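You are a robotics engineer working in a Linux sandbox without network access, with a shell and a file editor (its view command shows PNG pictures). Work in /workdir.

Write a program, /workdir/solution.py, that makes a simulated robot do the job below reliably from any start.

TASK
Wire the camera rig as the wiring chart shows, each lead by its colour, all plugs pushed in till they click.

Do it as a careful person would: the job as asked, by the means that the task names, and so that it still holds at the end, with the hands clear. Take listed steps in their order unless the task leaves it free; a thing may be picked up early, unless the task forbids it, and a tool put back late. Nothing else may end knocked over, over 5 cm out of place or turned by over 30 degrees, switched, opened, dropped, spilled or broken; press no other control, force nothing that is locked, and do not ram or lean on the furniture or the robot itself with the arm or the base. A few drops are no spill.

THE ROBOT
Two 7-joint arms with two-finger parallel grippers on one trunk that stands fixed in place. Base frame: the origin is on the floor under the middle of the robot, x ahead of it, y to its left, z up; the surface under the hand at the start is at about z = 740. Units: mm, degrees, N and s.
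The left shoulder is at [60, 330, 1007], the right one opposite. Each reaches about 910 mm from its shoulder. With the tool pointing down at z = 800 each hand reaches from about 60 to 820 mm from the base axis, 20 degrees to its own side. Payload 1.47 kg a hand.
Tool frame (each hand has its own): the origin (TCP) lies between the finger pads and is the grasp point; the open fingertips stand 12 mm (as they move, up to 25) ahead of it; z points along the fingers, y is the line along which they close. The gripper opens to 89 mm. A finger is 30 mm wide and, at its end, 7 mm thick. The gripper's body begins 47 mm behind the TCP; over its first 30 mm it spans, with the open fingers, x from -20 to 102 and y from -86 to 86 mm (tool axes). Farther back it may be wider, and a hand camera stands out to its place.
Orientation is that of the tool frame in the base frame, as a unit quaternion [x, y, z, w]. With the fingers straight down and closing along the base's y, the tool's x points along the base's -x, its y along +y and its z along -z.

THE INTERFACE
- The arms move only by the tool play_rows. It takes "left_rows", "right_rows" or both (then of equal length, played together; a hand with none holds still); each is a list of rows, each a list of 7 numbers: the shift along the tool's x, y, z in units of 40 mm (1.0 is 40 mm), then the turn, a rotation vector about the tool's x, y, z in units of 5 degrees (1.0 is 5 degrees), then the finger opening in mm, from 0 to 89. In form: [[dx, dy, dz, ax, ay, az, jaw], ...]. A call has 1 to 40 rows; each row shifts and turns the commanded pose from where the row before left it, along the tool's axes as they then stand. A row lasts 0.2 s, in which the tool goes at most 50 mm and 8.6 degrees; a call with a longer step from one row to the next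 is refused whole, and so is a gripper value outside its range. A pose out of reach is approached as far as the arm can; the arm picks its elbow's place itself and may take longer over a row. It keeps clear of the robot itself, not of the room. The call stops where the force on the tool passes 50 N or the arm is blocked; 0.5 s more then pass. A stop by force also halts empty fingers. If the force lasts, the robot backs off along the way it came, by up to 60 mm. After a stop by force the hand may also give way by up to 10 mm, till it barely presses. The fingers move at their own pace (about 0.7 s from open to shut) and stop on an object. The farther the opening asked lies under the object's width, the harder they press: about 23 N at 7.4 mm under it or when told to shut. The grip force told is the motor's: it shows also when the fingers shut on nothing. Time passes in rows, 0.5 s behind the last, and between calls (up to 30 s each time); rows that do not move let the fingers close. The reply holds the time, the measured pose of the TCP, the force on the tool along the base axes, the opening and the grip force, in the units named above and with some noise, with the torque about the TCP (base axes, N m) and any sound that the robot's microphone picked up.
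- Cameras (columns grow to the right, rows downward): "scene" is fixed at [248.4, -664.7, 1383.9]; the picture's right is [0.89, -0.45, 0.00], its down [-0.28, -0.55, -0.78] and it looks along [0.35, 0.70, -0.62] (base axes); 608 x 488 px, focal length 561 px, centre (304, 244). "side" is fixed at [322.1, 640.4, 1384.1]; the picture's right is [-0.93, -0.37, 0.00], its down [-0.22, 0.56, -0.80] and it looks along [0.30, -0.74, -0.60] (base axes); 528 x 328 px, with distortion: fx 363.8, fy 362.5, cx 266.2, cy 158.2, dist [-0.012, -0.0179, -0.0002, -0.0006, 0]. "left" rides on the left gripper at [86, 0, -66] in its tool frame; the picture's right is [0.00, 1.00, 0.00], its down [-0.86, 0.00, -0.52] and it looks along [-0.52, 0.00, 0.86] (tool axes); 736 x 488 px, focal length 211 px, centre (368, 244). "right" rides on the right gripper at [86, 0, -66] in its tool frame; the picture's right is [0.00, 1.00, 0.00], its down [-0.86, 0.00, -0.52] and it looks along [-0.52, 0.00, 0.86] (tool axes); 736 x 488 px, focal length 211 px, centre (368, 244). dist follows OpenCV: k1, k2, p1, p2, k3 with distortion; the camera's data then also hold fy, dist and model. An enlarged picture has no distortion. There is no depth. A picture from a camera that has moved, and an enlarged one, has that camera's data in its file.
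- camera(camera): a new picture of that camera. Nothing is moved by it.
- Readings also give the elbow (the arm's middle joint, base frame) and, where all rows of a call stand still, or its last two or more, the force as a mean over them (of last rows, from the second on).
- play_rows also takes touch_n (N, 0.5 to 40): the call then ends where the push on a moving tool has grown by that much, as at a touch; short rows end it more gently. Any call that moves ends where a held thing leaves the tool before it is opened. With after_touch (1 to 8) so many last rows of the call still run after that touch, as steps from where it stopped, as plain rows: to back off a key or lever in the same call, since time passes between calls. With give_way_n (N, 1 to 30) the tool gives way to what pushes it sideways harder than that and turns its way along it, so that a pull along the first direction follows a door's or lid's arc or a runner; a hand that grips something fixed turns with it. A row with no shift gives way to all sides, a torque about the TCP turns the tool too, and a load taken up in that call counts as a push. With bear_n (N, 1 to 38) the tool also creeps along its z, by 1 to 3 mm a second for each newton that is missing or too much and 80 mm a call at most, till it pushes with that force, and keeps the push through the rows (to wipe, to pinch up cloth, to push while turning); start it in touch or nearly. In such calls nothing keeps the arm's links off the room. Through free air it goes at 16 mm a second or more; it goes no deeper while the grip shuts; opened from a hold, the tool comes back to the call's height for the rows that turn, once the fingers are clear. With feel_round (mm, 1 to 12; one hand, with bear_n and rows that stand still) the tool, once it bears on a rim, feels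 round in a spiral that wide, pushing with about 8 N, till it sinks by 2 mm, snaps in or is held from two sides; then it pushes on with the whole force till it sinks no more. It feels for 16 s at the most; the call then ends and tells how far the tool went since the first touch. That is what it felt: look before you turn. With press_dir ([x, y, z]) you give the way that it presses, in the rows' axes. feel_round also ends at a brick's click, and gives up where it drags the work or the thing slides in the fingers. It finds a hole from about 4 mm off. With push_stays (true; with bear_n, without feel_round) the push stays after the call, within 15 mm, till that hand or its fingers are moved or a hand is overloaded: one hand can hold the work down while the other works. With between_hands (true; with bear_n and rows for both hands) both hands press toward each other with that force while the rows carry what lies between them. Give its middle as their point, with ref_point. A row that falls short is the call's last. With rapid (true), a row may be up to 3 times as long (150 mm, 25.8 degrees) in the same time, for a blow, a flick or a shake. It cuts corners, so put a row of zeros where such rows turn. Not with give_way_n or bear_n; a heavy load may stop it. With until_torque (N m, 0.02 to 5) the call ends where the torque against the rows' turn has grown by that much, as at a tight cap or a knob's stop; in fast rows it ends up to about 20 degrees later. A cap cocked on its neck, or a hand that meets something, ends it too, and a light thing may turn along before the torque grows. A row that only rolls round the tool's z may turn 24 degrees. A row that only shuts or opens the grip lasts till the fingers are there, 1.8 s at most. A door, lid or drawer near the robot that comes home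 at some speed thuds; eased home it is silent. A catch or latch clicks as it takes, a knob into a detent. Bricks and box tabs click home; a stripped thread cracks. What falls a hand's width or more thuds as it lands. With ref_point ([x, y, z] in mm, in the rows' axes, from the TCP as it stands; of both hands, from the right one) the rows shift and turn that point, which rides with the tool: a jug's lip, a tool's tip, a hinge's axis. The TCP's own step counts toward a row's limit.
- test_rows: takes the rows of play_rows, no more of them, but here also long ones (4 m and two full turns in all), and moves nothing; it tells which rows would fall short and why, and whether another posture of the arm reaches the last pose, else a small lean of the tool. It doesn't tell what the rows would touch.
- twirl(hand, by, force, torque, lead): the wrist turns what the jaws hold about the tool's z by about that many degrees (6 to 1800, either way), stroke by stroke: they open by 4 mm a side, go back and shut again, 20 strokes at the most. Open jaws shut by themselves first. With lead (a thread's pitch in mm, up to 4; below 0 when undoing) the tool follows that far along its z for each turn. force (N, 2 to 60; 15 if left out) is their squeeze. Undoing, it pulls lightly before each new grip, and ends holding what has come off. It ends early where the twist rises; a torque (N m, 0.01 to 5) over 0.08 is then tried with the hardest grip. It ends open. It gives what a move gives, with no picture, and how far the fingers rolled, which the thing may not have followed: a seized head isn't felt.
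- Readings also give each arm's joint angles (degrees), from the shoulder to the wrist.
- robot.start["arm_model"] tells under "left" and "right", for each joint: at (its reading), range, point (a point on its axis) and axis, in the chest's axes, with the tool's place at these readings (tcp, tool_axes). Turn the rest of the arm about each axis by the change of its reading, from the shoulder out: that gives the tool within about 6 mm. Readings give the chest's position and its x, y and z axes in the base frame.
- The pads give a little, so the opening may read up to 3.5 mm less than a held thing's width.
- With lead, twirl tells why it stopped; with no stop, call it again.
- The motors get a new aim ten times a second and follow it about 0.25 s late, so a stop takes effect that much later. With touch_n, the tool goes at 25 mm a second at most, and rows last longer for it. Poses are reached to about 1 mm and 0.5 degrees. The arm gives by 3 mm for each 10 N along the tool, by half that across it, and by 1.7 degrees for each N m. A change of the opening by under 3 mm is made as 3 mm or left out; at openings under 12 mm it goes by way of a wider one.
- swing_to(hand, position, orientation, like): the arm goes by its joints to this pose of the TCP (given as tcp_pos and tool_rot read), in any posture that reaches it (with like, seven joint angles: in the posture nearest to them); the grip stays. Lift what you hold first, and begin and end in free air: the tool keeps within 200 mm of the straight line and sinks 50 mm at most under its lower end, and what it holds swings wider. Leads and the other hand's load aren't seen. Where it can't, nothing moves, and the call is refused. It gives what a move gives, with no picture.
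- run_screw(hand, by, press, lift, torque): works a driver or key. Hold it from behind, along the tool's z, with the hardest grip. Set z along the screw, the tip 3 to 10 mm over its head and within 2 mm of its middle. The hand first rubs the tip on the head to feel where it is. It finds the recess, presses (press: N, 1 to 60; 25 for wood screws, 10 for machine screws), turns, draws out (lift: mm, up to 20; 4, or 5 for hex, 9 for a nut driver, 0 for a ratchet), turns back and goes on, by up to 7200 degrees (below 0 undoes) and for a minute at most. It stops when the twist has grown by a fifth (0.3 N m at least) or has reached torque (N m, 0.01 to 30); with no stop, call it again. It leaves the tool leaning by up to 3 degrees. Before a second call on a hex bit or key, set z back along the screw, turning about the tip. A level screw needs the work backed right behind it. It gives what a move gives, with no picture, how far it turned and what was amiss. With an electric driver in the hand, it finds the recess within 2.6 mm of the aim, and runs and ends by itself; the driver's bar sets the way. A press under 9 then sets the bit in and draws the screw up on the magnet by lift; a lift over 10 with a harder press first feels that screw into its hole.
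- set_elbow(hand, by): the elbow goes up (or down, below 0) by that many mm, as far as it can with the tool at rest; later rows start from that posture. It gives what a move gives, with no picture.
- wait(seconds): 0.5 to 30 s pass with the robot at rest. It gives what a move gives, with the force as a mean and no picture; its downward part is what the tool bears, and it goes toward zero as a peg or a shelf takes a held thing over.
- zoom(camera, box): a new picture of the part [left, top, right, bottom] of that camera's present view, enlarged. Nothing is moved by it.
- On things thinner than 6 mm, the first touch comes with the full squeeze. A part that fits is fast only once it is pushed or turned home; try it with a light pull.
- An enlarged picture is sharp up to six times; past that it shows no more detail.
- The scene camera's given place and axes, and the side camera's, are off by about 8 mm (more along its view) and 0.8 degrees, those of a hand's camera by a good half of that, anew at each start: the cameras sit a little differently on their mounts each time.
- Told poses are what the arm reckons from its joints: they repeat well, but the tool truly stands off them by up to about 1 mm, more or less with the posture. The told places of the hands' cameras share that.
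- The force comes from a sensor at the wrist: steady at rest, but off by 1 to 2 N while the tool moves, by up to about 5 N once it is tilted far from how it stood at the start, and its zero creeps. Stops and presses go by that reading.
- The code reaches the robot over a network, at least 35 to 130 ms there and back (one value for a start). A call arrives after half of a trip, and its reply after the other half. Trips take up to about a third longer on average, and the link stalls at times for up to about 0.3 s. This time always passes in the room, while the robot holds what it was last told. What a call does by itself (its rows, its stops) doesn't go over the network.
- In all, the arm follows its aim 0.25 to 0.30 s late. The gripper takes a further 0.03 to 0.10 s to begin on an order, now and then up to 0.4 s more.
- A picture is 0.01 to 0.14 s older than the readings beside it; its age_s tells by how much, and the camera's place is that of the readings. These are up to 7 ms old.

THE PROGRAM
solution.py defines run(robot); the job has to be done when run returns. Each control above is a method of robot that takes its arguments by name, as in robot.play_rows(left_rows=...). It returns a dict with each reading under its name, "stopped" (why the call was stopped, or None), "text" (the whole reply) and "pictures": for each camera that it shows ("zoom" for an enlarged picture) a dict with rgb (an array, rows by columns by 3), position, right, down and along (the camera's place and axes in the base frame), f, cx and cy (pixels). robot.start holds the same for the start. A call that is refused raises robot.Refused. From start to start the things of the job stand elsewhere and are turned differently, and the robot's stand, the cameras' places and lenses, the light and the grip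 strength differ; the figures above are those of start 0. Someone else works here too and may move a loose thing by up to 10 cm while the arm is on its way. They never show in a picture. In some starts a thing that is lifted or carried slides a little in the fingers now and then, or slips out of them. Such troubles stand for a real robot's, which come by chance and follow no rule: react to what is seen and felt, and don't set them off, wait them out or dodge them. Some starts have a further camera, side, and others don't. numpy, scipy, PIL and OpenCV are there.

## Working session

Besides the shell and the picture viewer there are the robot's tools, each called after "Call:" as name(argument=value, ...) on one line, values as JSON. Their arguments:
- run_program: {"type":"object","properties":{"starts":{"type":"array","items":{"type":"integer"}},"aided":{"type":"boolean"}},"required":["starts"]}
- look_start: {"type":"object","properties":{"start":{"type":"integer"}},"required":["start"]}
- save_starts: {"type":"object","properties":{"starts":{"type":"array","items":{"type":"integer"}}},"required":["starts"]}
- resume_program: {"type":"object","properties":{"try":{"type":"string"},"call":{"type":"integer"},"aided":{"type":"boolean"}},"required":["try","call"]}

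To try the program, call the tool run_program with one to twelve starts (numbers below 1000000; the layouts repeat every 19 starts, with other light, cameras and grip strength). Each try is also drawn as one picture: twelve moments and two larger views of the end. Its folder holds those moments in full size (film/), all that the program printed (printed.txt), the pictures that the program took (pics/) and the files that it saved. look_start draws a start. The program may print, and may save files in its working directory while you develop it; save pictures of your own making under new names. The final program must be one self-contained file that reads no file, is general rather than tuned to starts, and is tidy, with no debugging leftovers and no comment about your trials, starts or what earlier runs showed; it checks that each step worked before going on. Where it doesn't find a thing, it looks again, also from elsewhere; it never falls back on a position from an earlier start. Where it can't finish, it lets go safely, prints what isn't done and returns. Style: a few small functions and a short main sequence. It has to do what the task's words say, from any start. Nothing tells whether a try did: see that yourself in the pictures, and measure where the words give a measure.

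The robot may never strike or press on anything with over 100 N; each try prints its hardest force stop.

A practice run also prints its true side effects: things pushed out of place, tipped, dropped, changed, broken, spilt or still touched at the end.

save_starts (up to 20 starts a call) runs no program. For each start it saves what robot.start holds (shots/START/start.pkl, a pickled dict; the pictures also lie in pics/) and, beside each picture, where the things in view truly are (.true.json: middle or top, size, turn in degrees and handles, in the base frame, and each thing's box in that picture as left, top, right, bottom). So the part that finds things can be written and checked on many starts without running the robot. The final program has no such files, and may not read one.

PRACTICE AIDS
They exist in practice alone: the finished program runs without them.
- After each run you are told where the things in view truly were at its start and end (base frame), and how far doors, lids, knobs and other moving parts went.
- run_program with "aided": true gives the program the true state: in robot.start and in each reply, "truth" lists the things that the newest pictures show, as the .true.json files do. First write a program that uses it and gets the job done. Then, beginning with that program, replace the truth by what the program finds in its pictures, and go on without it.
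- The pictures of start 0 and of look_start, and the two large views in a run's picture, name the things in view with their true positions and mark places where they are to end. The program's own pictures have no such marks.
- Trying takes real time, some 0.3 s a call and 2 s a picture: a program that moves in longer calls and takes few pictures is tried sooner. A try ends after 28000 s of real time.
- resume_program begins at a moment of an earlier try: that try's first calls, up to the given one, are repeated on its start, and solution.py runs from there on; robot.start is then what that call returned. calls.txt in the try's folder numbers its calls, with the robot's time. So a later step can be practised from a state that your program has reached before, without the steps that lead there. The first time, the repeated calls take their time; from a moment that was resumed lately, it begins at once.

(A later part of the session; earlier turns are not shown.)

Call:
run_program(starts=[98,117,136,95,113,97,99,100,105,106,102,101], aided=true)

```text
start 98: the program ran to its end; ended at 962 s after 543 calls; force stops 0; side effects: none; picture: runs/022_start98/film.png
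truly, at the start (base frame, mm): yellow lead middle [643.0, 282.0, 743.0]; yellow plug middle [622.0, 129.0, 746.0], turned 167.0 degrees; yellow plug middle [665.0, 119.0, 746.0], turned 167.0 degrees; green lead middle [634.0, -195.0, 743.0]; green plug middle [595.0, -48.0, 746.0], turned 23.0 degrees; green plug middle [637.0, -31.0, 746.0], turned 22.0 degrees; orange lead middle [550.0, 289.0, 743.0]; orange plug middle [512.0, 132.0, 746.0], turned 174.0 degrees; orange plug middle [556.0, 127.0, 746.0], turned 174.0 degrees; blue lead middle [602.0, -116.0, 743.0]; blue plug middle [530.0, 29.0, 746.0], turned 18.0 degrees; blue plug middle [572.0, 43.0, 746.0], turned 21.0 degrees
truly, at the end (base frame, mm): yellow lead middle [537.0, 225.0, 761.0]; yellow plug middle [688.0, 140.0, 790.0], turned -90.0 degrees; yellow plug middle [688.0, 343.0, 790.0], turned -90.0 degrees; green lead middle [548.0, 171.0, 761.0]; green plug middle [687.0, 307.0, 790.0], turned -90.0 degrees; green plug middle [687.0, 12.0, 790.0], turned -90.0 degrees; orange lead middle [548.0, -57.0, 764.0]; orange plug middle [688.0, -217.0, 790.0], turned -90.0 degrees; orange plug middle [688.0, 100.0, 790.0], turned -90.0 degrees; blue lead middle [535.0, -162.0, 761.0]; blue plug middle [688.0, -64.0, 790.0], turned -90.0 degrees; blue plug middle [688.0, -253.0, 790.0], turned -90.0 degrees

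start 117: the program ran to its end; ended at 866 s after 516 calls; force stops 0; side effects: none; picture: runs/022_start117/film.png
truly, at the start (base frame, mm): yellow lead middle [643.0, 282.0, 743.0]; yellow plug middle [622.0, 129.0, 746.0], turned 167.0 degrees; yellow plug middle [665.0, 119.0, 746.0], turned 167.0 degrees; green lead middle [634.0, -195.0, 743.0]; green plug middle [595.0, -48.0, 746.0], turned 23.0 degrees; green plug middle [637.0, -31.0, 746.0], turned 22.0 degrees; orange lead middle [550.0, 289.0, 743.0]; orange plug middle [512.0, 132.0, 746.0], turned 174.0 degrees; orange plug middle [556.0, 127.0, 746.0], turned 174.0 degrees; blue lead middle [602.0, -116.0, 743.0]; blue plug middle [530.0, 29.0, 746.0], turned 18.0 degrees; blue plug middle [572.0, 43.0, 746.0], turned 21.0 degrees
truly, at the end (base frame, mm): yellow lead middle [536.0, 230.0, 761.0]; yellow plug middle [688.0, 140.0, 790.0], turned -90.0 degrees; yellow plug middle [688.0, 343.0, 790.0], turned -90.0 degrees; green lead middle [545.0, 168.0, 764.0]; green plug middle [687.0, 307.0, 790.0], turned -90.0 degrees; green plug middle [687.0, 12.0, 790.0], turned -90.0 degrees; orange lead middle [549.0, -57.0, 764.0]; orange plug middle [688.0, -217.0, 790.0], turned -90.0 degrees; orange plug middle [688.0, 100.0, 790.0], turned -90.0 degrees; blue lead middle [535.0, -162.0, 761.0]; blue plug middle [688.0, -64.0, 790.0], turned -90.0 degrees; blue plug middle [688.0, -253.0, 790.0], turned -90.0 degrees

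start 136: the program ran to its end; ended at 862 s after 511 calls; force stops 0; side effects: none; picture: runs/022_start136/film.png
truly, at the start (base frame, mm): yellow lead middle [643.0, 282.0, 743.0]; yellow plug middle [622.0, 129.0, 746.0], turned 167.0 degrees; yellow plug middle [665.0, 119.0, 746.0], turned 167.0 degrees; green lead middle [634.0, -195.0, 743.0]; green plug middle [595.0, -48.0, 746.0], turned 23.0 degrees; green plug middle [637.0, -31.0, 746.0], turned 22.0 degrees; orange lead middle [550.0, 289.0, 743.0]; orange plug middle [512.0, 132.0, 746.0], turned 174.0 degrees; orange plug middle [556.0, 127.0, 746.0], turned 174.0 degrees; blue lead middle [602.0, -116.0, 743.0]; blue plug middle [530.0, 29.0, 746.0], turned 18.0 degrees; blue plug middle [572.0, 43.0, 746.0], turned 21.0 degrees
truly, at the end (base frame, mm): yellow lead middle [536.0, 230.0, 761.0]; yellow plug middle [688.0, 140.0, 790.0], turned -90.0 degrees; yellow plug middle [688.0, 343.0, 790.0], turned -90.0 degrees; green lead middle [547.0, 167.0, 761.0]; green plug middle [687.0, 307.0, 790.0], turned -90.0 degrees; green plug middle [687.0, 12.0, 790.0], turned -90.0 degrees; orange lead middle [575.0, -57.0, 763.0]; orange plug middle [688.0, -217.0, 790.0], turned -90.0 degrees; orange plug middle [688.0, 100.0, 790.0], turned -90.0 degrees; blue lead middle [535.0, -162.0, 762.0]; blue plug middle [688.0, -64.0, 790.0], turned -90.0 degrees; blue plug middle [688.0, -253.0, 790.0], turned -90.0 degrees

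start 95: the program ran to its end; ended at 926 s after 538 calls; force stops 0; side effects: none; picture: runs/022_start95/film.png
truly, at the start (base frame, mm): yellow lead middle [428.0, 110.0, 743.0]; yellow plug middle [510.0, -38.0, 746.0], turned -145.0 degrees; yellow plug middle [537.0, 1.0, 746.0], turned -151.0 degrees; green lead middle [606.0, -342.0, 744.0]; green plug middle [622.0, -181.0, 746.0], turned -13.0 degrees; green plug middle [665.0, -192.0, 746.0], turned -13.0 degrees; orange lead middle [429.0, 230.0, 744.0]; orange plug middle [462.0, 65.0, 746.0], turned -157.0 degrees; orange plug middle [514.0, 97.0, 746.0], turned -158.0 degrees; blue lead middle [532.0, -351.0, 744.0]; blue plug middle [486.0, -194.0, 746.0], turned 9.0 degrees; blue plug middle [528.0, -193.0, 746.0], turned 3.0 degrees
truly, at the end (base frame, mm): yellow lead middle [535.0, 192.0, 761.0]; yellow plug middle [688.0, 90.0, 790.0], turned -90.0 degrees; yellow plug middle [688.0, 293.0, 790.0], turned -90.0 degrees; green lead middle [564.0, 69.0, 769.0]; green plug middle [687.0, 257.0, 790.0], turned -90.0 degrees; green plug middle [687.0, -38.0, 790.0], turned -90.0 degrees; orange lead middle [549.0, -107.0, 762.0]; orange plug middle [688.0, -267.0, 790.0], turned -90.0 degrees; orange plug middle [687.0, 50.0, 790.0], turned -90.0 degrees; blue lead middle [578.0, -169.0, 762.0]; blue plug middle [688.0, -113.0, 790.0], turned -90.0 degrees; blue plug middle [688.0, -303.0, 790.0], turned -90.0 degrees

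start 113: the program ran to its end; ended at 920 s after 540 calls; force stops 0; side effects: none; picture: runs/022_start113/film.png
truly, at the start (base frame, mm): yellow lead middle [655.0, 264.0, 743.0]; yellow plug middle [590.0, 123.0, 747.0], turned 149.0 degrees; yellow plug middle [634.0, 100.0, 746.0], turned 149.0 degrees; green lead middle [656.0, -223.0, 744.0]; green plug middle [611.0, -75.0, 746.0], turned 20.0 degrees; green plug middle [653.0, -60.0, 746.0], turned 20.0 degrees; orange lead middle [579.0, 163.0, 743.0]; orange plug middle [569.0, 1.0, 746.0], turned -176.0 degrees; orange plug middle [612.0, 4.0, 746.0], turned -176.0 degrees; blue lead middle [618.0, -283.0, 743.0]; blue plug middle [514.0, -158.0, 746.0], turned 32.0 degrees; blue plug middle [552.0, -135.0, 746.0], turned 32.0 degrees
truly, at the end (base frame, mm): yellow lead middle [538.0, 172.0, 761.0]; yellow plug middle [688.0, 90.0, 790.0], turned -90.0 degrees; yellow plug middle [688.0, 293.0, 790.0], turned -90.0 degrees; green lead middle [546.0, 123.0, 763.0]; green plug middle [687.0, 257.0, 790.0], turned -90.0 degrees; green plug middle [687.0, -38.0, 790.0], turned -90.0 degrees; orange lead middle [548.0, -107.0, 764.0]; orange plug middle [688.0, -267.0, 790.0], turned -90.0 degrees; orange plug middle [688.0, 50.0, 790.0], turned -90.0 degrees; blue lead middle [535.0, -213.0, 761.0]; blue plug middle [688.0, -114.0, 790.0], turned -90.0 degrees; blue plug middle [688.0, -303.0, 790.0], turned -90.0 degrees

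start 97: the program ran to its end; ended at 946 s after 572 calls; force stops 0; side effects: none; picture: runs/022_start97/film.png
truly, at the start (base frame, mm): yellow lead middle [653.0, 259.0, 743.0]; yellow plug middle [629.0, 98.0, 746.0], turned 179.0 degrees; yellow plug middle [673.0, 98.0, 746.0], turned 179.0 degrees; green lead middle [576.0, -181.0, 743.0]; green plug middle [624.0, -28.0, 746.0], turned -24.0 degrees; green plug middle [664.0, -46.0, 746.0], turned -26.0 degrees; orange lead middle [459.0, 112.0, 743.0]; orange plug middle [535.0, -31.0, 746.0], turned -144.0 degrees; orange plug middle [570.0, -6.0, 746.0], turned -144.0 degrees; blue lead middle [485.0, -271.0, 744.0]; blue plug middle [468.0, -100.0, 746.0], turned 1.0 degrees; blue plug middle [505.0, -124.0, 747.0], turned 5.0 degrees
truly, at the end (base frame, mm): yellow lead middle [536.0, 195.0, 760.0]; yellow plug middle [688.0, 90.0, 790.0], turned -90.0 degrees; yellow plug middle [688.0, 293.0, 790.0], turned -90.0 degrees; green lead middle [546.0, 108.0, 763.0]; green plug middle [688.0, 257.0, 790.0], turned -90.0 degrees; green plug middle [687.0, -38.0, 790.0], turned -90.0 degrees; orange lead middle [548.0, -107.0, 764.0]; orange plug middle [688.0, -267.0, 790.0], turned -90.0 degrees; orange plug middle [688.0, 50.0, 790.0], turned -90.0 degrees; blue lead middle [535.0, -213.0, 761.0]; blue plug middle [688.0, -114.0, 790.0], turned -90.0 degrees; blue plug middle [687.0, -303.0, 790.0], turned -90.0 degrees

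start 99: the program ran to its end; ended at 885 s after 542 calls; force stops 0; side effects: none; picture: runs/022_start99/film.png
truly, at the start (base frame, mm): yellow lead middle [548.0, 317.0, 743.0]; yellow plug middle [584.0, 159.0, 746.0], turned -159.0 degrees; yellow plug middle [625.0, 175.0, 746.0], turned -159.0 degrees; green lead middle [618.0, -157.0, 743.0]; green plug middle [616.0, 4.0, 746.0], turned -3.0 degrees; green plug middle [659.0, -1.0, 746.0], turned -7.0 degrees; orange lead middle [622.0, 226.0, 746.0]; orange plug middle [524.0, 100.0, 746.0], turned 153.0 degrees; orange plug middle [563.0, 80.0, 746.0], turned 153.0 degrees; blue lead middle [580.0, -257.0, 744.0]; blue plug middle [503.0, -108.0, 746.0], turned 21.0 degrees; blue plug middle [538.0, -111.0, 747.0], turned 25.0 degrees
truly, at the end (base frame, mm): yellow lead middle [580.0, 167.0, 767.0]; yellow plug middle [688.0, 140.0, 790.0], turned -90.0 degrees; yellow plug middle [688.0, 343.0, 790.0], turned -89.0 degrees; green lead middle [565.0, 126.0, 766.0]; green plug middle [688.0, 307.0, 790.0], turned -90.0 degrees; green plug middle [687.0, 12.0, 790.0], turned -90.0 degrees; orange lead middle [605.0, 1.0, 777.0]; orange plug middle [688.0, -217.0, 790.0], turned -91.0 degrees; orange plug middle [688.0, 100.0, 790.0], turned -90.0 degrees; blue lead middle [535.0, -162.0, 759.0]; blue plug middle [688.0, -64.0, 790.0], turned -90.0 degrees; blue plug middle [687.0, -253.0, 790.0], turned -90.0 degrees

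start 100: the program ran to its end; ended at 925 s after 545 calls; force stops 0; side effects: none; picture: runs/022_start100/film.png
truly, at the start (base frame, mm): yellow lead middle [591.0, 172.0, 743.0]; yellow plug middle [614.0, 13.0, 746.0], turned -162.0 degrees; yellow plug middle [650.0, 21.0, 746.0], turned -166.0 degrees; green lead middle [582.0, -377.0, 744.0]; green plug middle [583.0, -216.0, 747.0], turned -7.0 degrees; green plug middle [625.0, -221.0, 746.0], turned -8.0 degrees; orange lead middle [545.0, 43.0, 743.0]; orange plug middle [613.0, -104.0, 746.0], turned -147.0 degrees; orange plug middle [650.0, -80.0, 746.0], turned -146.0 degrees; blue lead middle [527.0, -258.0, 743.0]; blue plug middle [473.0, -106.0, 746.0], turned 12.0 degrees; blue plug middle [516.0, -97.0, 746.0], turned 12.0 degrees
truly, at the end (base frame, mm): yellow lead middle [536.0, 147.0, 760.0]; yellow plug middle [688.0, 40.0, 790.0], turned -90.0 degrees; yellow plug middle [688.0, 243.0, 790.0], turned -90.0 degrees; green lead middle [546.0, 56.0, 763.0]; green plug middle [687.0, 207.0, 790.0], turned -90.0 degrees; green plug middle [688.0, -87.0, 790.0], turned -90.0 degrees; orange lead middle [548.0, -156.0, 764.0]; orange plug middle [688.0, -317.0, 790.0], turned -90.0 degrees; orange plug middle [688.0, 0.0, 790.0], turned -90.0 degrees; blue lead middle [535.0, -262.0, 761.0]; blue plug middle [688.0, -164.0, 790.0], turned -90.0 degrees; blue plug middle [688.0, -353.0, 790.0], turned -90.0 degrees

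start 105: the program ran to its end; ended at 917 s after 547 calls; force stops 0; side effects: none; picture: runs/022_start105/film.png
truly, at the start (base frame, mm): yellow lead middle [600.0, 245.0, 744.0]; yellow plug middle [631.0, 100.0, 747.0], turned -151.0 degrees; yellow plug middle [669.0, 88.0, 746.0], turned -167.0 degrees; green lead middle [585.0, -180.0, 743.0]; green plug middle [576.0, -19.0, 746.0], turned -4.0 degrees; green plug middle [620.0, -22.0, 746.0], turned -4.0 degrees; orange lead middle [547.0, 185.0, 744.0]; orange plug middle [478.0, 38.0, 746.0], turned 162.0 degrees; orange plug middle [520.0, 24.0, 746.0], turned 162.0 degrees; blue lead middle [431.0, -273.0, 743.0]; blue plug middle [467.0, -115.0, 746.0], turned -21.0 degrees; blue plug middle [509.0, -131.0, 746.0], turned -21.0 degrees
truly, at the end (base frame, mm): yellow lead middle [554.0, 137.0, 769.0]; yellow plug middle [688.0, 90.0, 790.0], turned -90.0 degrees; yellow plug middle [688.0, 293.0, 790.0], turned -90.0 degrees; green lead middle [567.0, 76.0, 769.0]; green plug middle [687.0, 257.0, 790.0], turned -90.0 degrees; green plug middle [687.0, -38.0, 790.0], turned -90.0 degrees; orange lead middle [563.0, -68.0, 778.0]; orange plug middle [688.0, -267.0, 790.0], turned -90.0 degrees; orange plug middle [688.0, 50.0, 790.0], turned -90.0 degrees; blue lead middle [535.0, -212.0, 762.0]; blue plug middle [688.0, -114.0, 790.0], turned -90.0 degrees; blue plug middle [688.0, -303.0, 790.0], turned -90.0 degrees

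start 106: the program ran to its end; ended at 1015 s after 564 calls; force stops 0; side effects: none; picture: runs/022_start106/film.png
truly, at the start (base frame, mm): yellow lead middle [613.0, 264.0, 743.0]; yellow plug middle [579.0, 105.0, 746.0], turned 176.0 degrees; yellow plug middle [623.0, 102.0, 746.0], turned 176.0 degrees; green lead middle [600.0, -245.0, 743.0]; green plug middle [580.0, -85.0, 746.0], turned -1.0 degrees; green plug middle [624.0, -86.0, 746.0], turned -1.0 degrees; orange lead middle [568.0, 78.0, 743.0]; orange plug middle [624.0, 19.0, 746.0], turned 145.0 degrees; orange plug middle [660.0, -6.0, 746.0], turned 145.0 degrees; blue lead middle [459.0, -167.0, 743.0]; blue plug middle [481.0, -7.0, 746.0], turned -16.0 degrees; blue plug middle [524.0, -19.0, 746.0], turned -16.0 degrees
truly, at the end (base frame, mm): yellow lead middle [536.0, 195.0, 761.0]; yellow plug middle [688.0, 90.0, 790.0], turned -90.0 degrees; yellow plug middle [688.0, 293.0, 790.0], turned -90.0 degrees; green lead middle [546.0, 108.0, 762.0]; green plug middle [687.0, 257.0, 790.0], turned -90.0 degrees; green plug middle [687.0, -37.0, 790.0], turned -90.0 degrees; orange lead middle [600.0, -95.0, 779.0]; orange plug middle [688.0, 50.0, 790.0], turned -91.0 degrees; orange plug middle [688.0, -267.0, 790.0], turned -90.0 degrees; blue lead middle [547.0, -162.0, 762.0]; blue plug middle [688.0, -114.0, 790.0], turned -90.0 degrees; blue plug middle [688.0, -302.0, 789.0], turned -90.0 degrees

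start 102: the program ran to its end; ended at 910 s after 561 calls; force stops 0; side effects: none; picture: runs/022_start102/film.png
truly, at the start (base frame, mm): yellow lead middle [580.0, 220.0, 743.0]; yellow plug middle [596.0, 59.0, 746.0], turned -166.0 degrees; yellow plug middle [639.0, 69.0, 746.0], turned -166.0 degrees; green lead middle [649.0, -319.0, 743.0]; green plug middle [626.0, -159.0, 746.0], turned 0.0 degrees; green plug middle [670.0, -158.0, 746.0], turned 0.0 degrees; orange lead middle [461.0, 174.0, 743.0]; orange plug middle [453.0, 12.0, 746.0], turned -175.0 degrees; orange plug middle [497.0, 16.0, 746.0], turned -175.0 degrees; blue lead middle [576.0, -226.0, 743.0]; blue plug middle [523.0, -85.0, 746.0], turned 31.0 degrees; blue plug middle [561.0, -63.0, 746.0], turned 31.0 degrees
truly, at the end (base frame, mm): yellow lead middle [536.0, 144.0, 760.0]; yellow plug middle [688.0, 40.0, 790.0], turned -90.0 degrees; yellow plug middle [688.0, 243.0, 790.0], turned -90.0 degrees; green lead middle [546.0, 58.0, 763.0]; green plug middle [688.0, 207.0, 790.0], turned -90.0 degrees; green plug middle [687.0, -88.0, 790.0], turned -90.0 degrees; orange lead middle [548.0, -156.0, 764.0]; orange plug middle [688.0, -317.0, 790.0], turned -90.0 degrees; orange plug middle [688.0, 0.0, 790.0], turned -90.0 degrees; blue lead middle [537.0, -242.0, 761.0]; blue plug middle [688.0, -164.0, 790.0], turned -90.0 degrees; blue plug middle [688.0, -353.0, 790.0], turned -90.0 degrees

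start 101: the program ran to its end; ended at 936 s after 562 calls; force stops 0; side effects: none; picture: runs/022_start101/film.png
truly, at the start (base frame, mm): yellow lead middle [642.0, 134.0, 743.0]; yellow plug middle [582.0, -14.0, 746.0], turned 163.0 degrees; yellow plug middle [624.0, -27.0, 746.0], turned 163.0 degrees; green lead middle [564.0, -317.0, 743.0]; green plug middle [588.0, -163.0, 746.0], turned -14.0 degrees; green plug middle [628.0, -165.0, 746.0], turned -19.0 degrees; orange lead middle [536.0, 259.0, 743.0]; orange plug middle [491.0, 103.0, 746.0], turned 172.0 degrees; orange plug middle [535.0, 97.0, 746.0], turned 172.0 degrees; blue lead middle [462.0, -212.0, 743.0]; blue plug middle [515.0, -53.0, 746.0], turned -26.0 degrees; blue plug middle [548.0, -86.0, 746.0], turned -15.0 degrees
truly, at the end (base frame, mm): yellow lead middle [536.0, 195.0, 760.0]; yellow plug middle [688.0, 90.0, 790.0], turned -90.0 degrees; yellow plug middle [688.0, 293.0, 790.0], turned -90.0 degrees; green lead middle [546.0, 108.0, 761.0]; green plug middle [687.0, 257.0, 790.0], turned -90.0 degrees; green plug middle [686.0, -37.0, 790.0], turned -91.0 degrees; orange lead middle [575.0, -108.0, 763.0]; orange plug middle [688.0, -267.0, 790.0], turned -90.0 degrees; orange plug middle [688.0, 50.0, 790.0], turned -90.0 degrees; blue lead middle [535.0, -212.0, 762.0]; blue plug middle [688.0, -114.0, 790.0], turned -90.0 degrees; blue plug middle [688.0, -303.0, 790.0], turned -90.0 degrees
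```

```bash
cd /workdir && rm -rf src_022 && cp -r src src_022 && python dev/brief.py 'runs/022_*' | sed -E 's/SHORT[0-9]+/S/g; s/(S )+/S+ /g; s/(\|[A-Z])[0-9]+ pull /\1/g' | cut -c1-500; grep -c REFUSED runs/022_*/log.txt | grep -v ":0"; grep -h "SWINGSTOP" runs/022_*/log.txt | head -3; grep -n "LAN 1" runs/022_start101/log.txt | cut -c1-150; grep -h "heard=\(thud\|pop\)" runs/022_*/log.txt | cut -c1-120
```

```text
start95 |O|O|B|B|G|G|y216 OK |y251 OK |g286 OK |g326 OK |b365 p OK |b401 OK |o439 OK |o477 OK
start97 |O|O|B|B|G|G|G|y243 ? OK |y287 OK |g321 OK |g362 OK |b401 OK |b435 OK |o472 OK |o510 OK
start98 S+ |O|O|B|B|G|y196 OK |y231 OK |g265 OK |g301 SNAG aside chk:None |g334 OK |b372 OK |b406 OK |o445 OK |o482 OK
start99 S+ |O|O|B|B|G|G|y220 ? OK |y258 OK |g293 OK |g329 OK |b370 OK |b405 OK |o442 OK |o480 OK
start100 |O|O|B|G|G|y200 OK |y235 OK |g270 OK |g310 OK |b350 pull |b374 OK |b408 OK |o445 OK |o482 OK
start101 |O|O|B|B|G|G|y217 OK |y251 OK |g285 OK chk:-1.4/-0.7 |g325 pull |g348 OK |b387 OK |b424 OK |o461 OK |o500 OK
start102 S+ |O|O|B|B|G|G|y227 ? OK |y266 ? OK |g306 OK |g346 OK |b383 OK |b419 OK |o461 OK |o500 OK
start105 |O|O|B|B|G|G|y214 ? OK |y255 OK |g290 OK |g331 OK |b369 OK |b405 OK |o446 OK |o485 OK
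start106 |O|O|G|G|y167 OK |y205 OK |g239 OK |g279 OK |b316 OK |b350 OK |o388 OK |o429 pull |o452 SNAG aside chk:None |o485 OK chk:-2.9/-6.7 p p EASE
start113 |O|O|B|B|G|G|y224 OK |y259 OK |g293 OK |g333 OK |b370 OK |b404 OK |o442 OK |o479 OK
start117 S+ |O|O|B|B|G|y196 OK |y231 OK |g268 OK |g302 OK |b340 OK |b375 OK |o413 OK |o452 OK
start136 S+ |O|O|B|B|G|y199 OK |y233 OK |g267 OK |g301 OK |b340 OK |b374 OK |o412 OK |o449 OK
112:c285 == green (SWITCH, LAN 1) [ 528.4 -153.2  746.3   80.     0.     0. ] right
127:c313 DONE (SWITCH, LAN 1)
129:c319 check (SWITCH, LAN 1) [-1.4 -1.1 -0.  -0.7 -0.  -0.4]
246:c544 check (SWITCH, LAN 1) [-1.  -1.1 -0.  -0.8 -0.  -0.4]
```

```bash
cd /workdir && python - <<'EOF'
import cv2,numpy as np,glob,pickle,re
ims=[]
for s in (95,99,105,106,101,98):
    d=f'runs/022_start{s}'; f=sorted(glob.glob(d+'/film/*.png'))[-1]
    im=cv2.imread(f); h,w=im.shape[:2]; im=cv2.resize(im,(600,int(600*h/w))); cv2.putText(im,str(s),(5,20),0,0.7,(0,0,255),2); ims.append(im)
cv2.imwrite('v/m.png',np.vstack([np.hstack(ims[:3]),np.hstack(ims[3:])]))
EOF
```

```text
(no output)
```

View /workdir/v/m.png

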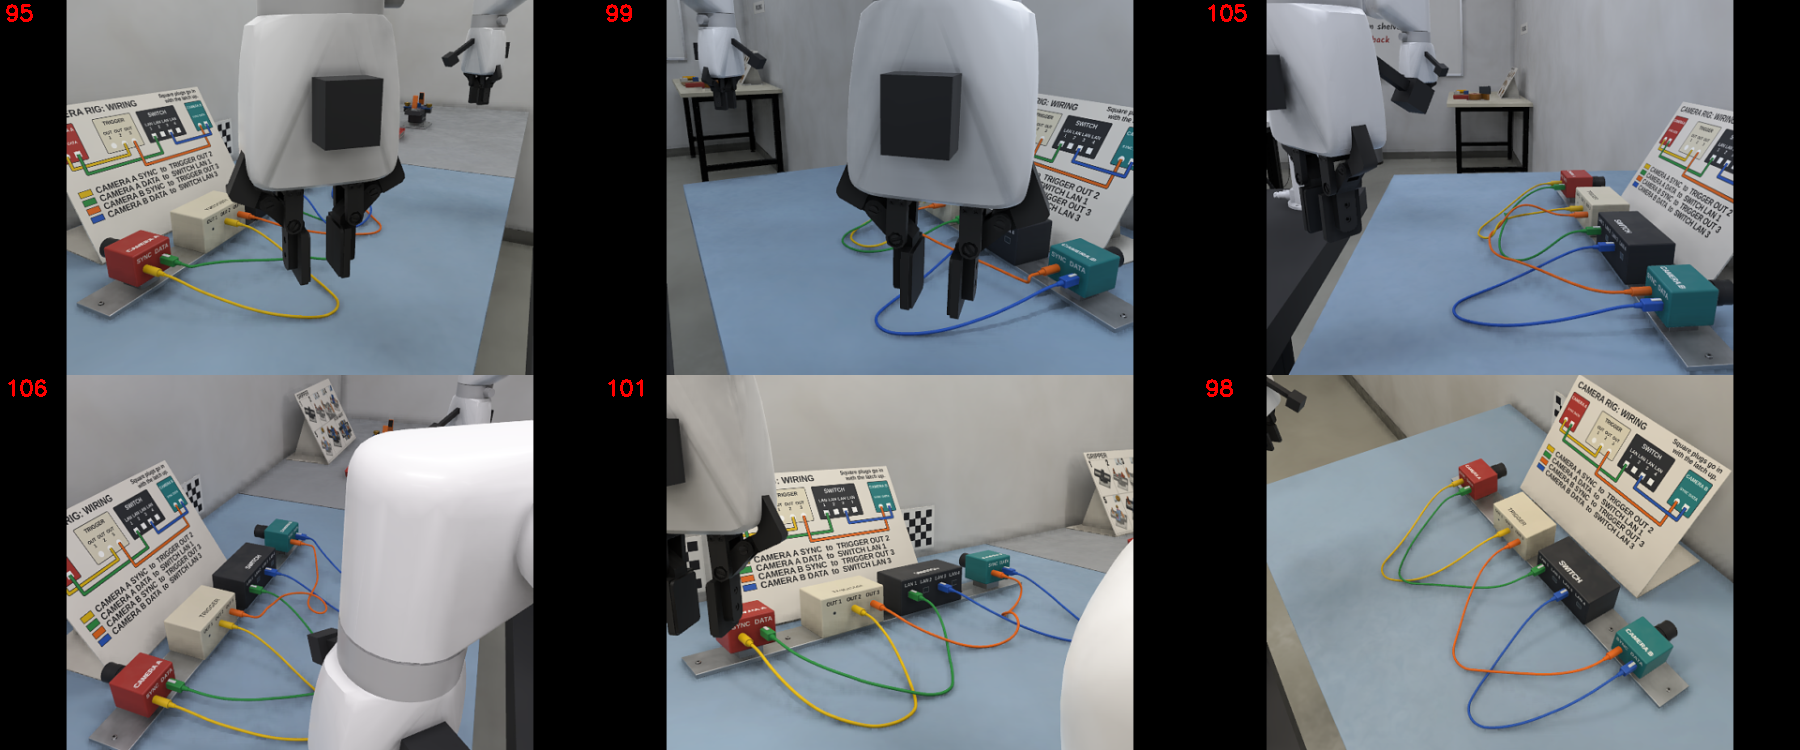

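```bash
cd /workdir && wc -l src/*.py && cat src/a_base.py src/b_rig.py
```

```text
  246 src/a_base.py
   98 src/b_rig.py
  175 src/c_plugs.py
  177 src/d_handle.py
  274 src/e_job.py
  970 total
"""Wire the camera rig: find the ports and plugs with the hand cameras, push each plug home.

A pose is [x, y, z, heading, pitch, roll] in mm and degrees. Its own axes are x ahead, y left
and z up: ahead is a plug's nose, a port's way in, and the side of a hand that bears the camera.
"""
import contextlib
import itertools

import cv2
import numpy as np
from scipy.optimize import least_squares
from scipy.spatial.transform import Rotation

# The wiring chart. Each lead's left port comes first.
WIRING = {
    "yellow": [("CAMERA A", "SYNC"), ("TRIGGER", "OUT 2")],
    "green": [("CAMERA A", "DATA"), ("SWITCH", "LAN 1")],
    "blue": [("SWITCH", "LAN 3"), ("CAMERA B", "DATA")],
    "orange": [("TRIGGER", "OUT 3"), ("CAMERA B", "SYNC")],
}
SQUARE = {"green", "blue", "DATA", "LAN 1", "LAN 2", "LAN 3", "LAN 4"}

# Each device: its place along the rail and its ports' places on it.
DEVICES = {
    "CAMERA A": (280, {"SYNC": 18, "DATA": -18}),
    "TRIGGER": (95, {"OUT 1": 40, "OUT 2": 0, "OUT 3": -40}),
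    "SWITCH": (-90, {"LAN 1": 57, "LAN 2": 19, "LAN 3": -19, "LAN 4": -57}),
    "CAMERA B": (-280, {"SYNC": 18, "DATA": -18}),
}
TABLE = 740.0
PORT_HEIGHT = TABLE + 50
DEVICE_TOP = TABLE + 79
TRAVEL_HEIGHT = TABLE + 125
REACH = 712

# Hue (degrees) and least saturation, in log colour ratios against the table top.
HUES = {"yellow": (-75, 0.6), "orange": (-40, 0.55), "green": (-137, 0.4), "blue": (119, 0.22),
        "red": (-5, 0.7), "teal": (-175, 0.5)}

CAMERA_AT = np.array([86.5, 0.0, 66.3])
CAMERA_AXES = np.array([[0, -1, 0], [-0.856, 0, 0.517], [-0.517, 0, -0.856]]).T
FLIP = np.diag([1.0, -1.0, -1.0])


# ---------------------------------------------------------------- geometry and pictures

def axes(pose):
    return Rotation.from_euler("ZYX", pose[3:], degrees=True).as_matrix()


def to_base(pose, points):
    return np.asarray(points, float) @ axes(pose).T + pose[:3]


def to_local(pose, points):
    return (np.asarray(points, float) - pose[:3]) @ axes(pose)


def shifted(pose, x=0.0, y=0.0, z=0.0):
    """The pose, moved along its own axes."""
    return np.r_[to_base(pose, [x, y, z]), pose[3:]]


def pose_of(place, turn):
    return np.r_[place, Rotation.from_matrix(turn).as_euler("ZYX", degrees=True)]


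def chain(pose, local):
    """A pose given in another pose's axes, in the base frame."""
    return pose_of(to_base(pose, local[:3]), axes(pose) @ axes(local))


def inverse(pose):
    return pose_of(to_local(pose, np.zeros(3)), axes(pose).T)


def wrap(angle):
    return (angle + 180) % 360 - 180


def grid(xs, ys, zs):
    return np.stack(np.meshgrid(xs, ys, zs, indexing="ij"), -1).squeeze()


class View:
    """A hand camera's picture. `mount` is how far the camera sits off its told place."""

    def __init__(self, picture, mount, white):
        self.picture, self.white, self.maps = picture, white, {}
        self.rgb = picture["rgb"].astype(np.float32)
        self.log = cv2.GaussianBlur(np.log(self.rgb + 12), (0, 0), 1.0)
        self.f = picture["f"]
        self.centre = np.array([picture["cx"], picture["cy"]]) - 0.5
        self.set_mount(mount)

    def set_mount(self, mount):
        told = np.array([self.picture[k] for k in ("right", "down", "along")]).T
        self.at = self.picture["position"] + told @ mount[:3]
        self.axes = told @ Rotation.from_rotvec(mount[3:], degrees=True).as_matrix()

    def project(self, points):
        seen = (points - self.at) @ self.axes
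        return seen[..., :2] / np.maximum(seen[..., 2:], 1e-3) * self.f + self.centre

    def on_level(self, pixel, z):
        ray = self.axes @ np.r_[(pixel - self.centre) / self.f, 1]
        return self.at + ray * (z - self.at[2]) / ray[2]

    def sample(self, image, points):
        """The image's values at a 2-D array of points in the room."""
        return cv2.remap(image, self.project(points).astype(np.float32), None, cv2.INTER_LINEAR)

    def colour(self, name):
        """How surely each pixel has that colour, from 0 to 1. "any" is any but the table's."""
        if name not in self.maps:
            rgb = cv2.GaussianBlur(self.rgb, (0, 0), 0.6 if name in HUES else 1.5)
            red, green, blue = cv2.split(np.log((rgb + 4) / (self.white + 4)).astype(np.float32))
            hue, least = HUES.get(name, (None, 0.12))
            sure = np.clip(2.5 * np.hypot(red - green, blue - green) / least - 2, 0, 1)
            if hue is not None:
                off = np.abs(wrap(np.degrees(np.arctan2(blue - green, red - green)) - hue))
                sure *= np.clip((22 - off) / 8, 0, 1)
            self.maps[name] = sure
        return self.maps[name]

    def others(self, name):
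        """How surely each pixel shows a lead of another colour."""
        return sum(self.colour(other) for other in WIRING if other != name)

    def area(self, image, pose, xs, ys):
        """The area (mm²) that a colour's image covers in a patch of a pose's own x-y plane."""
        return self.sample(image, to_base(pose, grid(np.arange(*xs) + 0.5, np.arange(*ys) + 0.5, [0]))).sum()

    def blank(self, points):
        """Paint over a convex solid, so that it isn't found."""
        cv2.fillConvexPoly(self.rgb, cv2.convexHull(self.project(points).astype(np.int32)), self.white.tolist())
        self.maps = {}


# ---------------------------------------------------------------- hands

class Hand:
    def __init__(self, robot, name):
        self.robot, self.name = robot, name
        self.side = 1 if name == "left" else -1
        self.shoulder = np.array([60.0, 330.0 * self.side])
        self.mount = np.zeros(6)
        self.white = np.median(robot.start["pictures"][name]["rgb"][100:280, 220:520], (0, 1))
        self.jaw = 89.0
        self.read(robot.start)

    def read(self, reply):
        """Take in a reply. The heading runs on past 180 degrees, as the wrist's last joint does."""
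        get = lambda key: reply[f"{self.name}_{key}"]
        self.pose = pose_of(get("tcp_pos"), Rotation.from_quat(get("tool_rot")).as_matrix() @ FLIP)
        rough = self.bearing(self.pose) + self.side * get("joint angles")[6]
        self.skew = wrap(self.pose[3] - rough)
        self.pose[3] = rough + self.skew
        self.force, self.width = np.array(get("ft_force")), get("gripper_width")
        self.clicked = any(sound in str(reply.get("heard")) for sound in ("snap", "click"))
        self.stopped = bool(reply["stopped"])

    def bearing(self, pose):
        x, y = pose[:2] - self.shoulder
        return np.degrees(np.arctan2(y, x))

    def reaches(self, pose, spare=0.0):
        return 250 < np.linalg.norm(pose[:2] - self.shoulder) < REACH - spare

    def unwound(self, pose, limit=170):
        """The same pose, its heading brought within the wrist's range."""
        middle = self.bearing(pose) + self.skew
        return np.r_[pose[:3], middle + np.clip(wrap(pose[3] - middle), -limit, limit), pose[4:]]

    def grip(self, jaw):
        self.jaw = jaw
        self.play([[0] * 6] * 3)

    def play(self, rows, **options):
        rows = [[float(v) for v in row] + [float(self.jaw)] for row in rows]
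        self.read(self.robot.play_rows(**{self.name + "_rows": rows}, **options))

    def move(self, goal, step=40.0, **options):
        """Go straight to a pose, by `step` mm a row. False if stopped or short of it."""
        start, goal = self.pose, np.asarray(goal, float)
        way = goal - start
        count = int(max(np.linalg.norm(way[:3]) / step, np.abs(way[3:]).sum() / 8)) + 1
        turns = [axes(start + way * i / count) @ FLIP for i in range(count + 1)]
        rows = [np.r_[a.T @ way[:3] / count / 40, Rotation.from_matrix(a.T @ b).as_rotvec(degrees=True) / 5]
                for a, b in zip(turns, turns[1:])]
        for first in range(0, count, 40):
            self.play(rows[first:first + 40], **options)
            if self.stopped:
                return False
        return np.abs(self.pose - goal).max() < 6

    def settle(self, goal, within=0.6):
        """Work off what the joints' friction leaves of a move."""
        for _ in range(4):
            if np.abs(goal - self.pose).max() <= within:
                return
            self.move(self.pose + 0.75 * (goal - self.pose))

    def travel(self, goal, **options):
        """Go to a pose by way of the free air over the rig and the cables."""
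        goal = np.asarray(goal, float)
        over = goal.copy()
        over[2] = max(goal[2], TRAVEL_HEIGHT)
        if self.pose[2] < TRAVEL_HEIGHT - 15:
            self.move(np.r_[self.pose[:2], TRAVEL_HEIGHT, self.pose[3:]], **options)
        arrived = self.move(over, **options)
        return arrived and (over[2] == goal[2] or self.move(goal, **options))

    def ready_for(self, goal):
        """High in the free air, turn the wrist as a pose needs it and set the elbow, which wanders, straight again."""
        self.travel(np.r_[min(self.pose[0], 450), self.pose[1], TABLE + 250, self.pose[3:]])
        bearing, wrist = self.bearing(self.pose), np.clip(wrap(goal[3] - self.bearing(goal)), -150, 150)
        turn = Rotation.from_matrix(axes([0, 0, 0, bearing + wrist, 0, 0]) @ FLIP).as_quat()
        like = np.array([-self.side * bearing, 0, 0, 110, 0, 80, self.side * wrist])
        with contextlib.suppress(self.robot.Refused):
            self.read(self.robot.swing_to(hand=self.name, position=self.pose[:3].tolist(),
                                          orientation=turn.tolist(), like=like.tolist()))

    def park(self):
        place = np.array([330, 450 * self.side, TABLE + 250, -45 * self.side, 0, 0])
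        if np.linalg.norm(self.pose[:3] - place[:3]) > 30:
            self.travel(place)
            self.ready_for(place)

    def camera_pose(self, at, heading, pitch=0.0):
        """The hand's pose that puts its camera at a point."""
        return shifted(np.r_[at, heading, pitch, 0], *-CAMERA_AT)

    def look(self, at=None, zoom=1.0):
        self.play([[0] * 6])
        if at is None:
            picture = self.robot.camera(camera=self.name)["pictures"][self.name]
            return View(picture, self.mount, self.white)
        lens = self.robot.start["pictures"][self.name]
        size = np.array(lens["rgb"].shape[1::-1], float)
        seen = (to_local(self.pose, at) - CAMERA_AT) @ CAMERA_AXES - self.mount[:3]
        half = size / 2 / zoom
        middle = np.clip(seen[:2] / seen[2] * lens["f"] + size / 2, half, size - half)
        box = [float(v) for v in np.r_[middle - half, middle + half]]
        return View(self.robot.zoom(camera=self.name, box=box)["pictures"]["zoom"], self.mount, self.white)



# ---------------------------------------------------------------- finding the ports

def sight_rig(view):
    """The rig's rough pose, from its red and its teal camera. None if they don't show."""
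    blobs = []
    for name in ("red", "teal"):
        _, _, stats, middles = cv2.connectedComponentsWithStats((view.colour(name) > 0.5).astype(np.uint8))
        blobs.append([(area, view.on_level(middle, PORT_HEIGHT + 3))
                      for area, middle in zip(stats[1:, 4], middles[1:]) if area > 100])
    span = DEVICES["CAMERA A"][0] - DEVICES["CAMERA B"][0]
    pairs = [(a * b, red, teal) for (a, red), (b, teal) in itertools.product(*blobs)
             if abs(np.linalg.norm(red - teal) - span) < 45 and (red - teal)[1] > 0.7 * span]
    if not pairs:
        return None
    _, red, teal = max(pairs, key=lambda pair: pair[0])
    x, y, _ = red - teal
    return shifted(np.r_[(red + teal)[:2] / 2, PORT_HEIGHT, np.degrees(np.arctan2(-x, y)), 0, 0], -28)


def port_pattern(square, face, white, pixel):
    """How a port looks from the front: a dark hole in a light rim."""
    z, y = np.abs(np.mgrid[-8:8.01:pixel, -10:10.01:pixel])
    outside = np.maximum(y - 6.5, z - 4.5) if square else np.hypot(y, z) - 2.2
    hole, rim = (np.clip((edge - outside) / 0.6 + 0.5, 0, 1)[..., None] for edge in (0, 0.75))
    return (face * (1 - rim) + 0.7 * white * (rim - hole) + 0.22 * white * hole).astype(np.float32)


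def match_ports(view, ports, pose, reach, pixel=0.25):
    """Each port's score and pixel, sought within `reach` mm on a device's face at that pose."""
    ys, zs = np.arange(reach + 10, -reach - 10.01, -pixel), np.arange(reach + 8, -reach - 8.01, -pixel)
    detail = lambda image: image - cv2.GaussianBlur(image, (0, 0), 1.5 / pixel)
    maps, slack, matches = [], np.ones((21, 21)), {}
    for label, along in ports.items():
        patch = view.sample(view.rgb, to_base(pose, grid([0], along + ys, zs).transpose(1, 0, 2)))
        pattern = port_pattern(label in SQUARE, np.median(patch[np.abs(zs) < 12], (0, 1)), view.white, pixel)
        maps.append(cv2.matchTemplate(detail(patch), detail(pattern), cv2.TM_CCOEFF_NORMED))
    together = sum(cv2.dilate(np.maximum(scores, 0) ** 2, slack) for scores in maps)
    near = cv2.dilate((together == together.max()).astype(np.uint8), slack)
    for (label, along), scores in zip(ports.items(), np.array(maps) * near):
        if scores.max() > 0.55:
            weight = np.maximum(scores - 0.85 * scores.max(), 0)
            row, column = (np.indices(scores.shape) * weight).sum((1, 2)) / weight.sum()
            place = to_base(pose, [0, along + reach - column * pixel, reach - row * pixel])
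            matches[label] = scores.max(), view.project(place)
    return matches


def sight_ports(view, name, pose, reach):
    """The pixels at which a device's ports show, if it stands within about `reach` mm of that pose."""
    sight = np.r_[pose[:3] - view.at, 0, 0, 0] / np.linalg.norm(pose[:3] - view.at)
    tries = [match_ports(view, DEVICES[name][1], pose + depth * sight, reach)
             for depth in np.linspace(-1.3, 1.3, 7) * reach]
    best = max(tries, key=lambda matches: sum(score for score, _ in matches.values()))
    return {label: pixel for label, (_, pixel) in best.items()}


def adjust(hand, rig, names, sightings):
    """Fit the devices' poses and the camera's place on its mount to all sightings of ports."""
    rough = np.array([shifted(rig, 0, DEVICES[name][0]) for name in names])

    def poses(x):
        return {name: pose + np.r_[offset, x[6], 0, 0] for name, pose, offset in zip(names, rough, x[7:].reshape(-1, 3))}

    def misses(x):
        devices, offsets = poses(x), x[7:].reshape(-1, 3)
        terms = [x[:3] / 5, x[3:6] / 0.5, x[6:7] / 2, offsets[:, :2].ravel() / 15, offsets[:, 2] / 1.5]
        for view, name, found in sightings:
            view.set_mount(x[:6])
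            terms += [view.project(to_base(devices[name], [0, DEVICES[name][1][label], 0])) - pixel
                      for label, pixel in found.items()]
        return np.concatenate(terms)

    fit = least_squares(misses, np.zeros(7 + 3 * len(names)), loss="soft_l1", f_scale=1.5)
    hand.mount = fit.x[:6]
    return poses(fit.x)


def survey(hand, rig, names):
    """The poses of these devices, from several sides. This also calibrates the hand's camera."""
    devices, sightings = adjust(hand, rig, names, []), []
    for name in names:
        good = 0
        for turn, pitch in [(12, 38), (15, 0), (55, 20), (35, 12), (0, 20), (35, 35), (62, 25), (25, 45)]:
            aim = np.r_[devices[name][:3], rig[3] - hand.side * (180 - turn), pitch, 0]
            hand.travel(shifted(aim, *(-CAMERA_AT - 180 * CAMERA_AXES[:, 2])))
            view = hand.look(aim[:3], zoom=3)
            found = sight_ports(view, name, devices[name], 20)
            if len(found) > 1:
                sightings.append((view, name, found))
                devices = adjust(hand, rig, names, sightings)
                good += 1
            if good == 3:
                break
    sightings = [(view, name, sight_ports(view, name, devices[name], 4)) for view, name, _ in sightings]
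    seen = [name for _, name, found in sightings if found]
    return {name: pose for name, pose in adjust(hand, rig, names, sightings).items() if seen.count(name) > 1}
```

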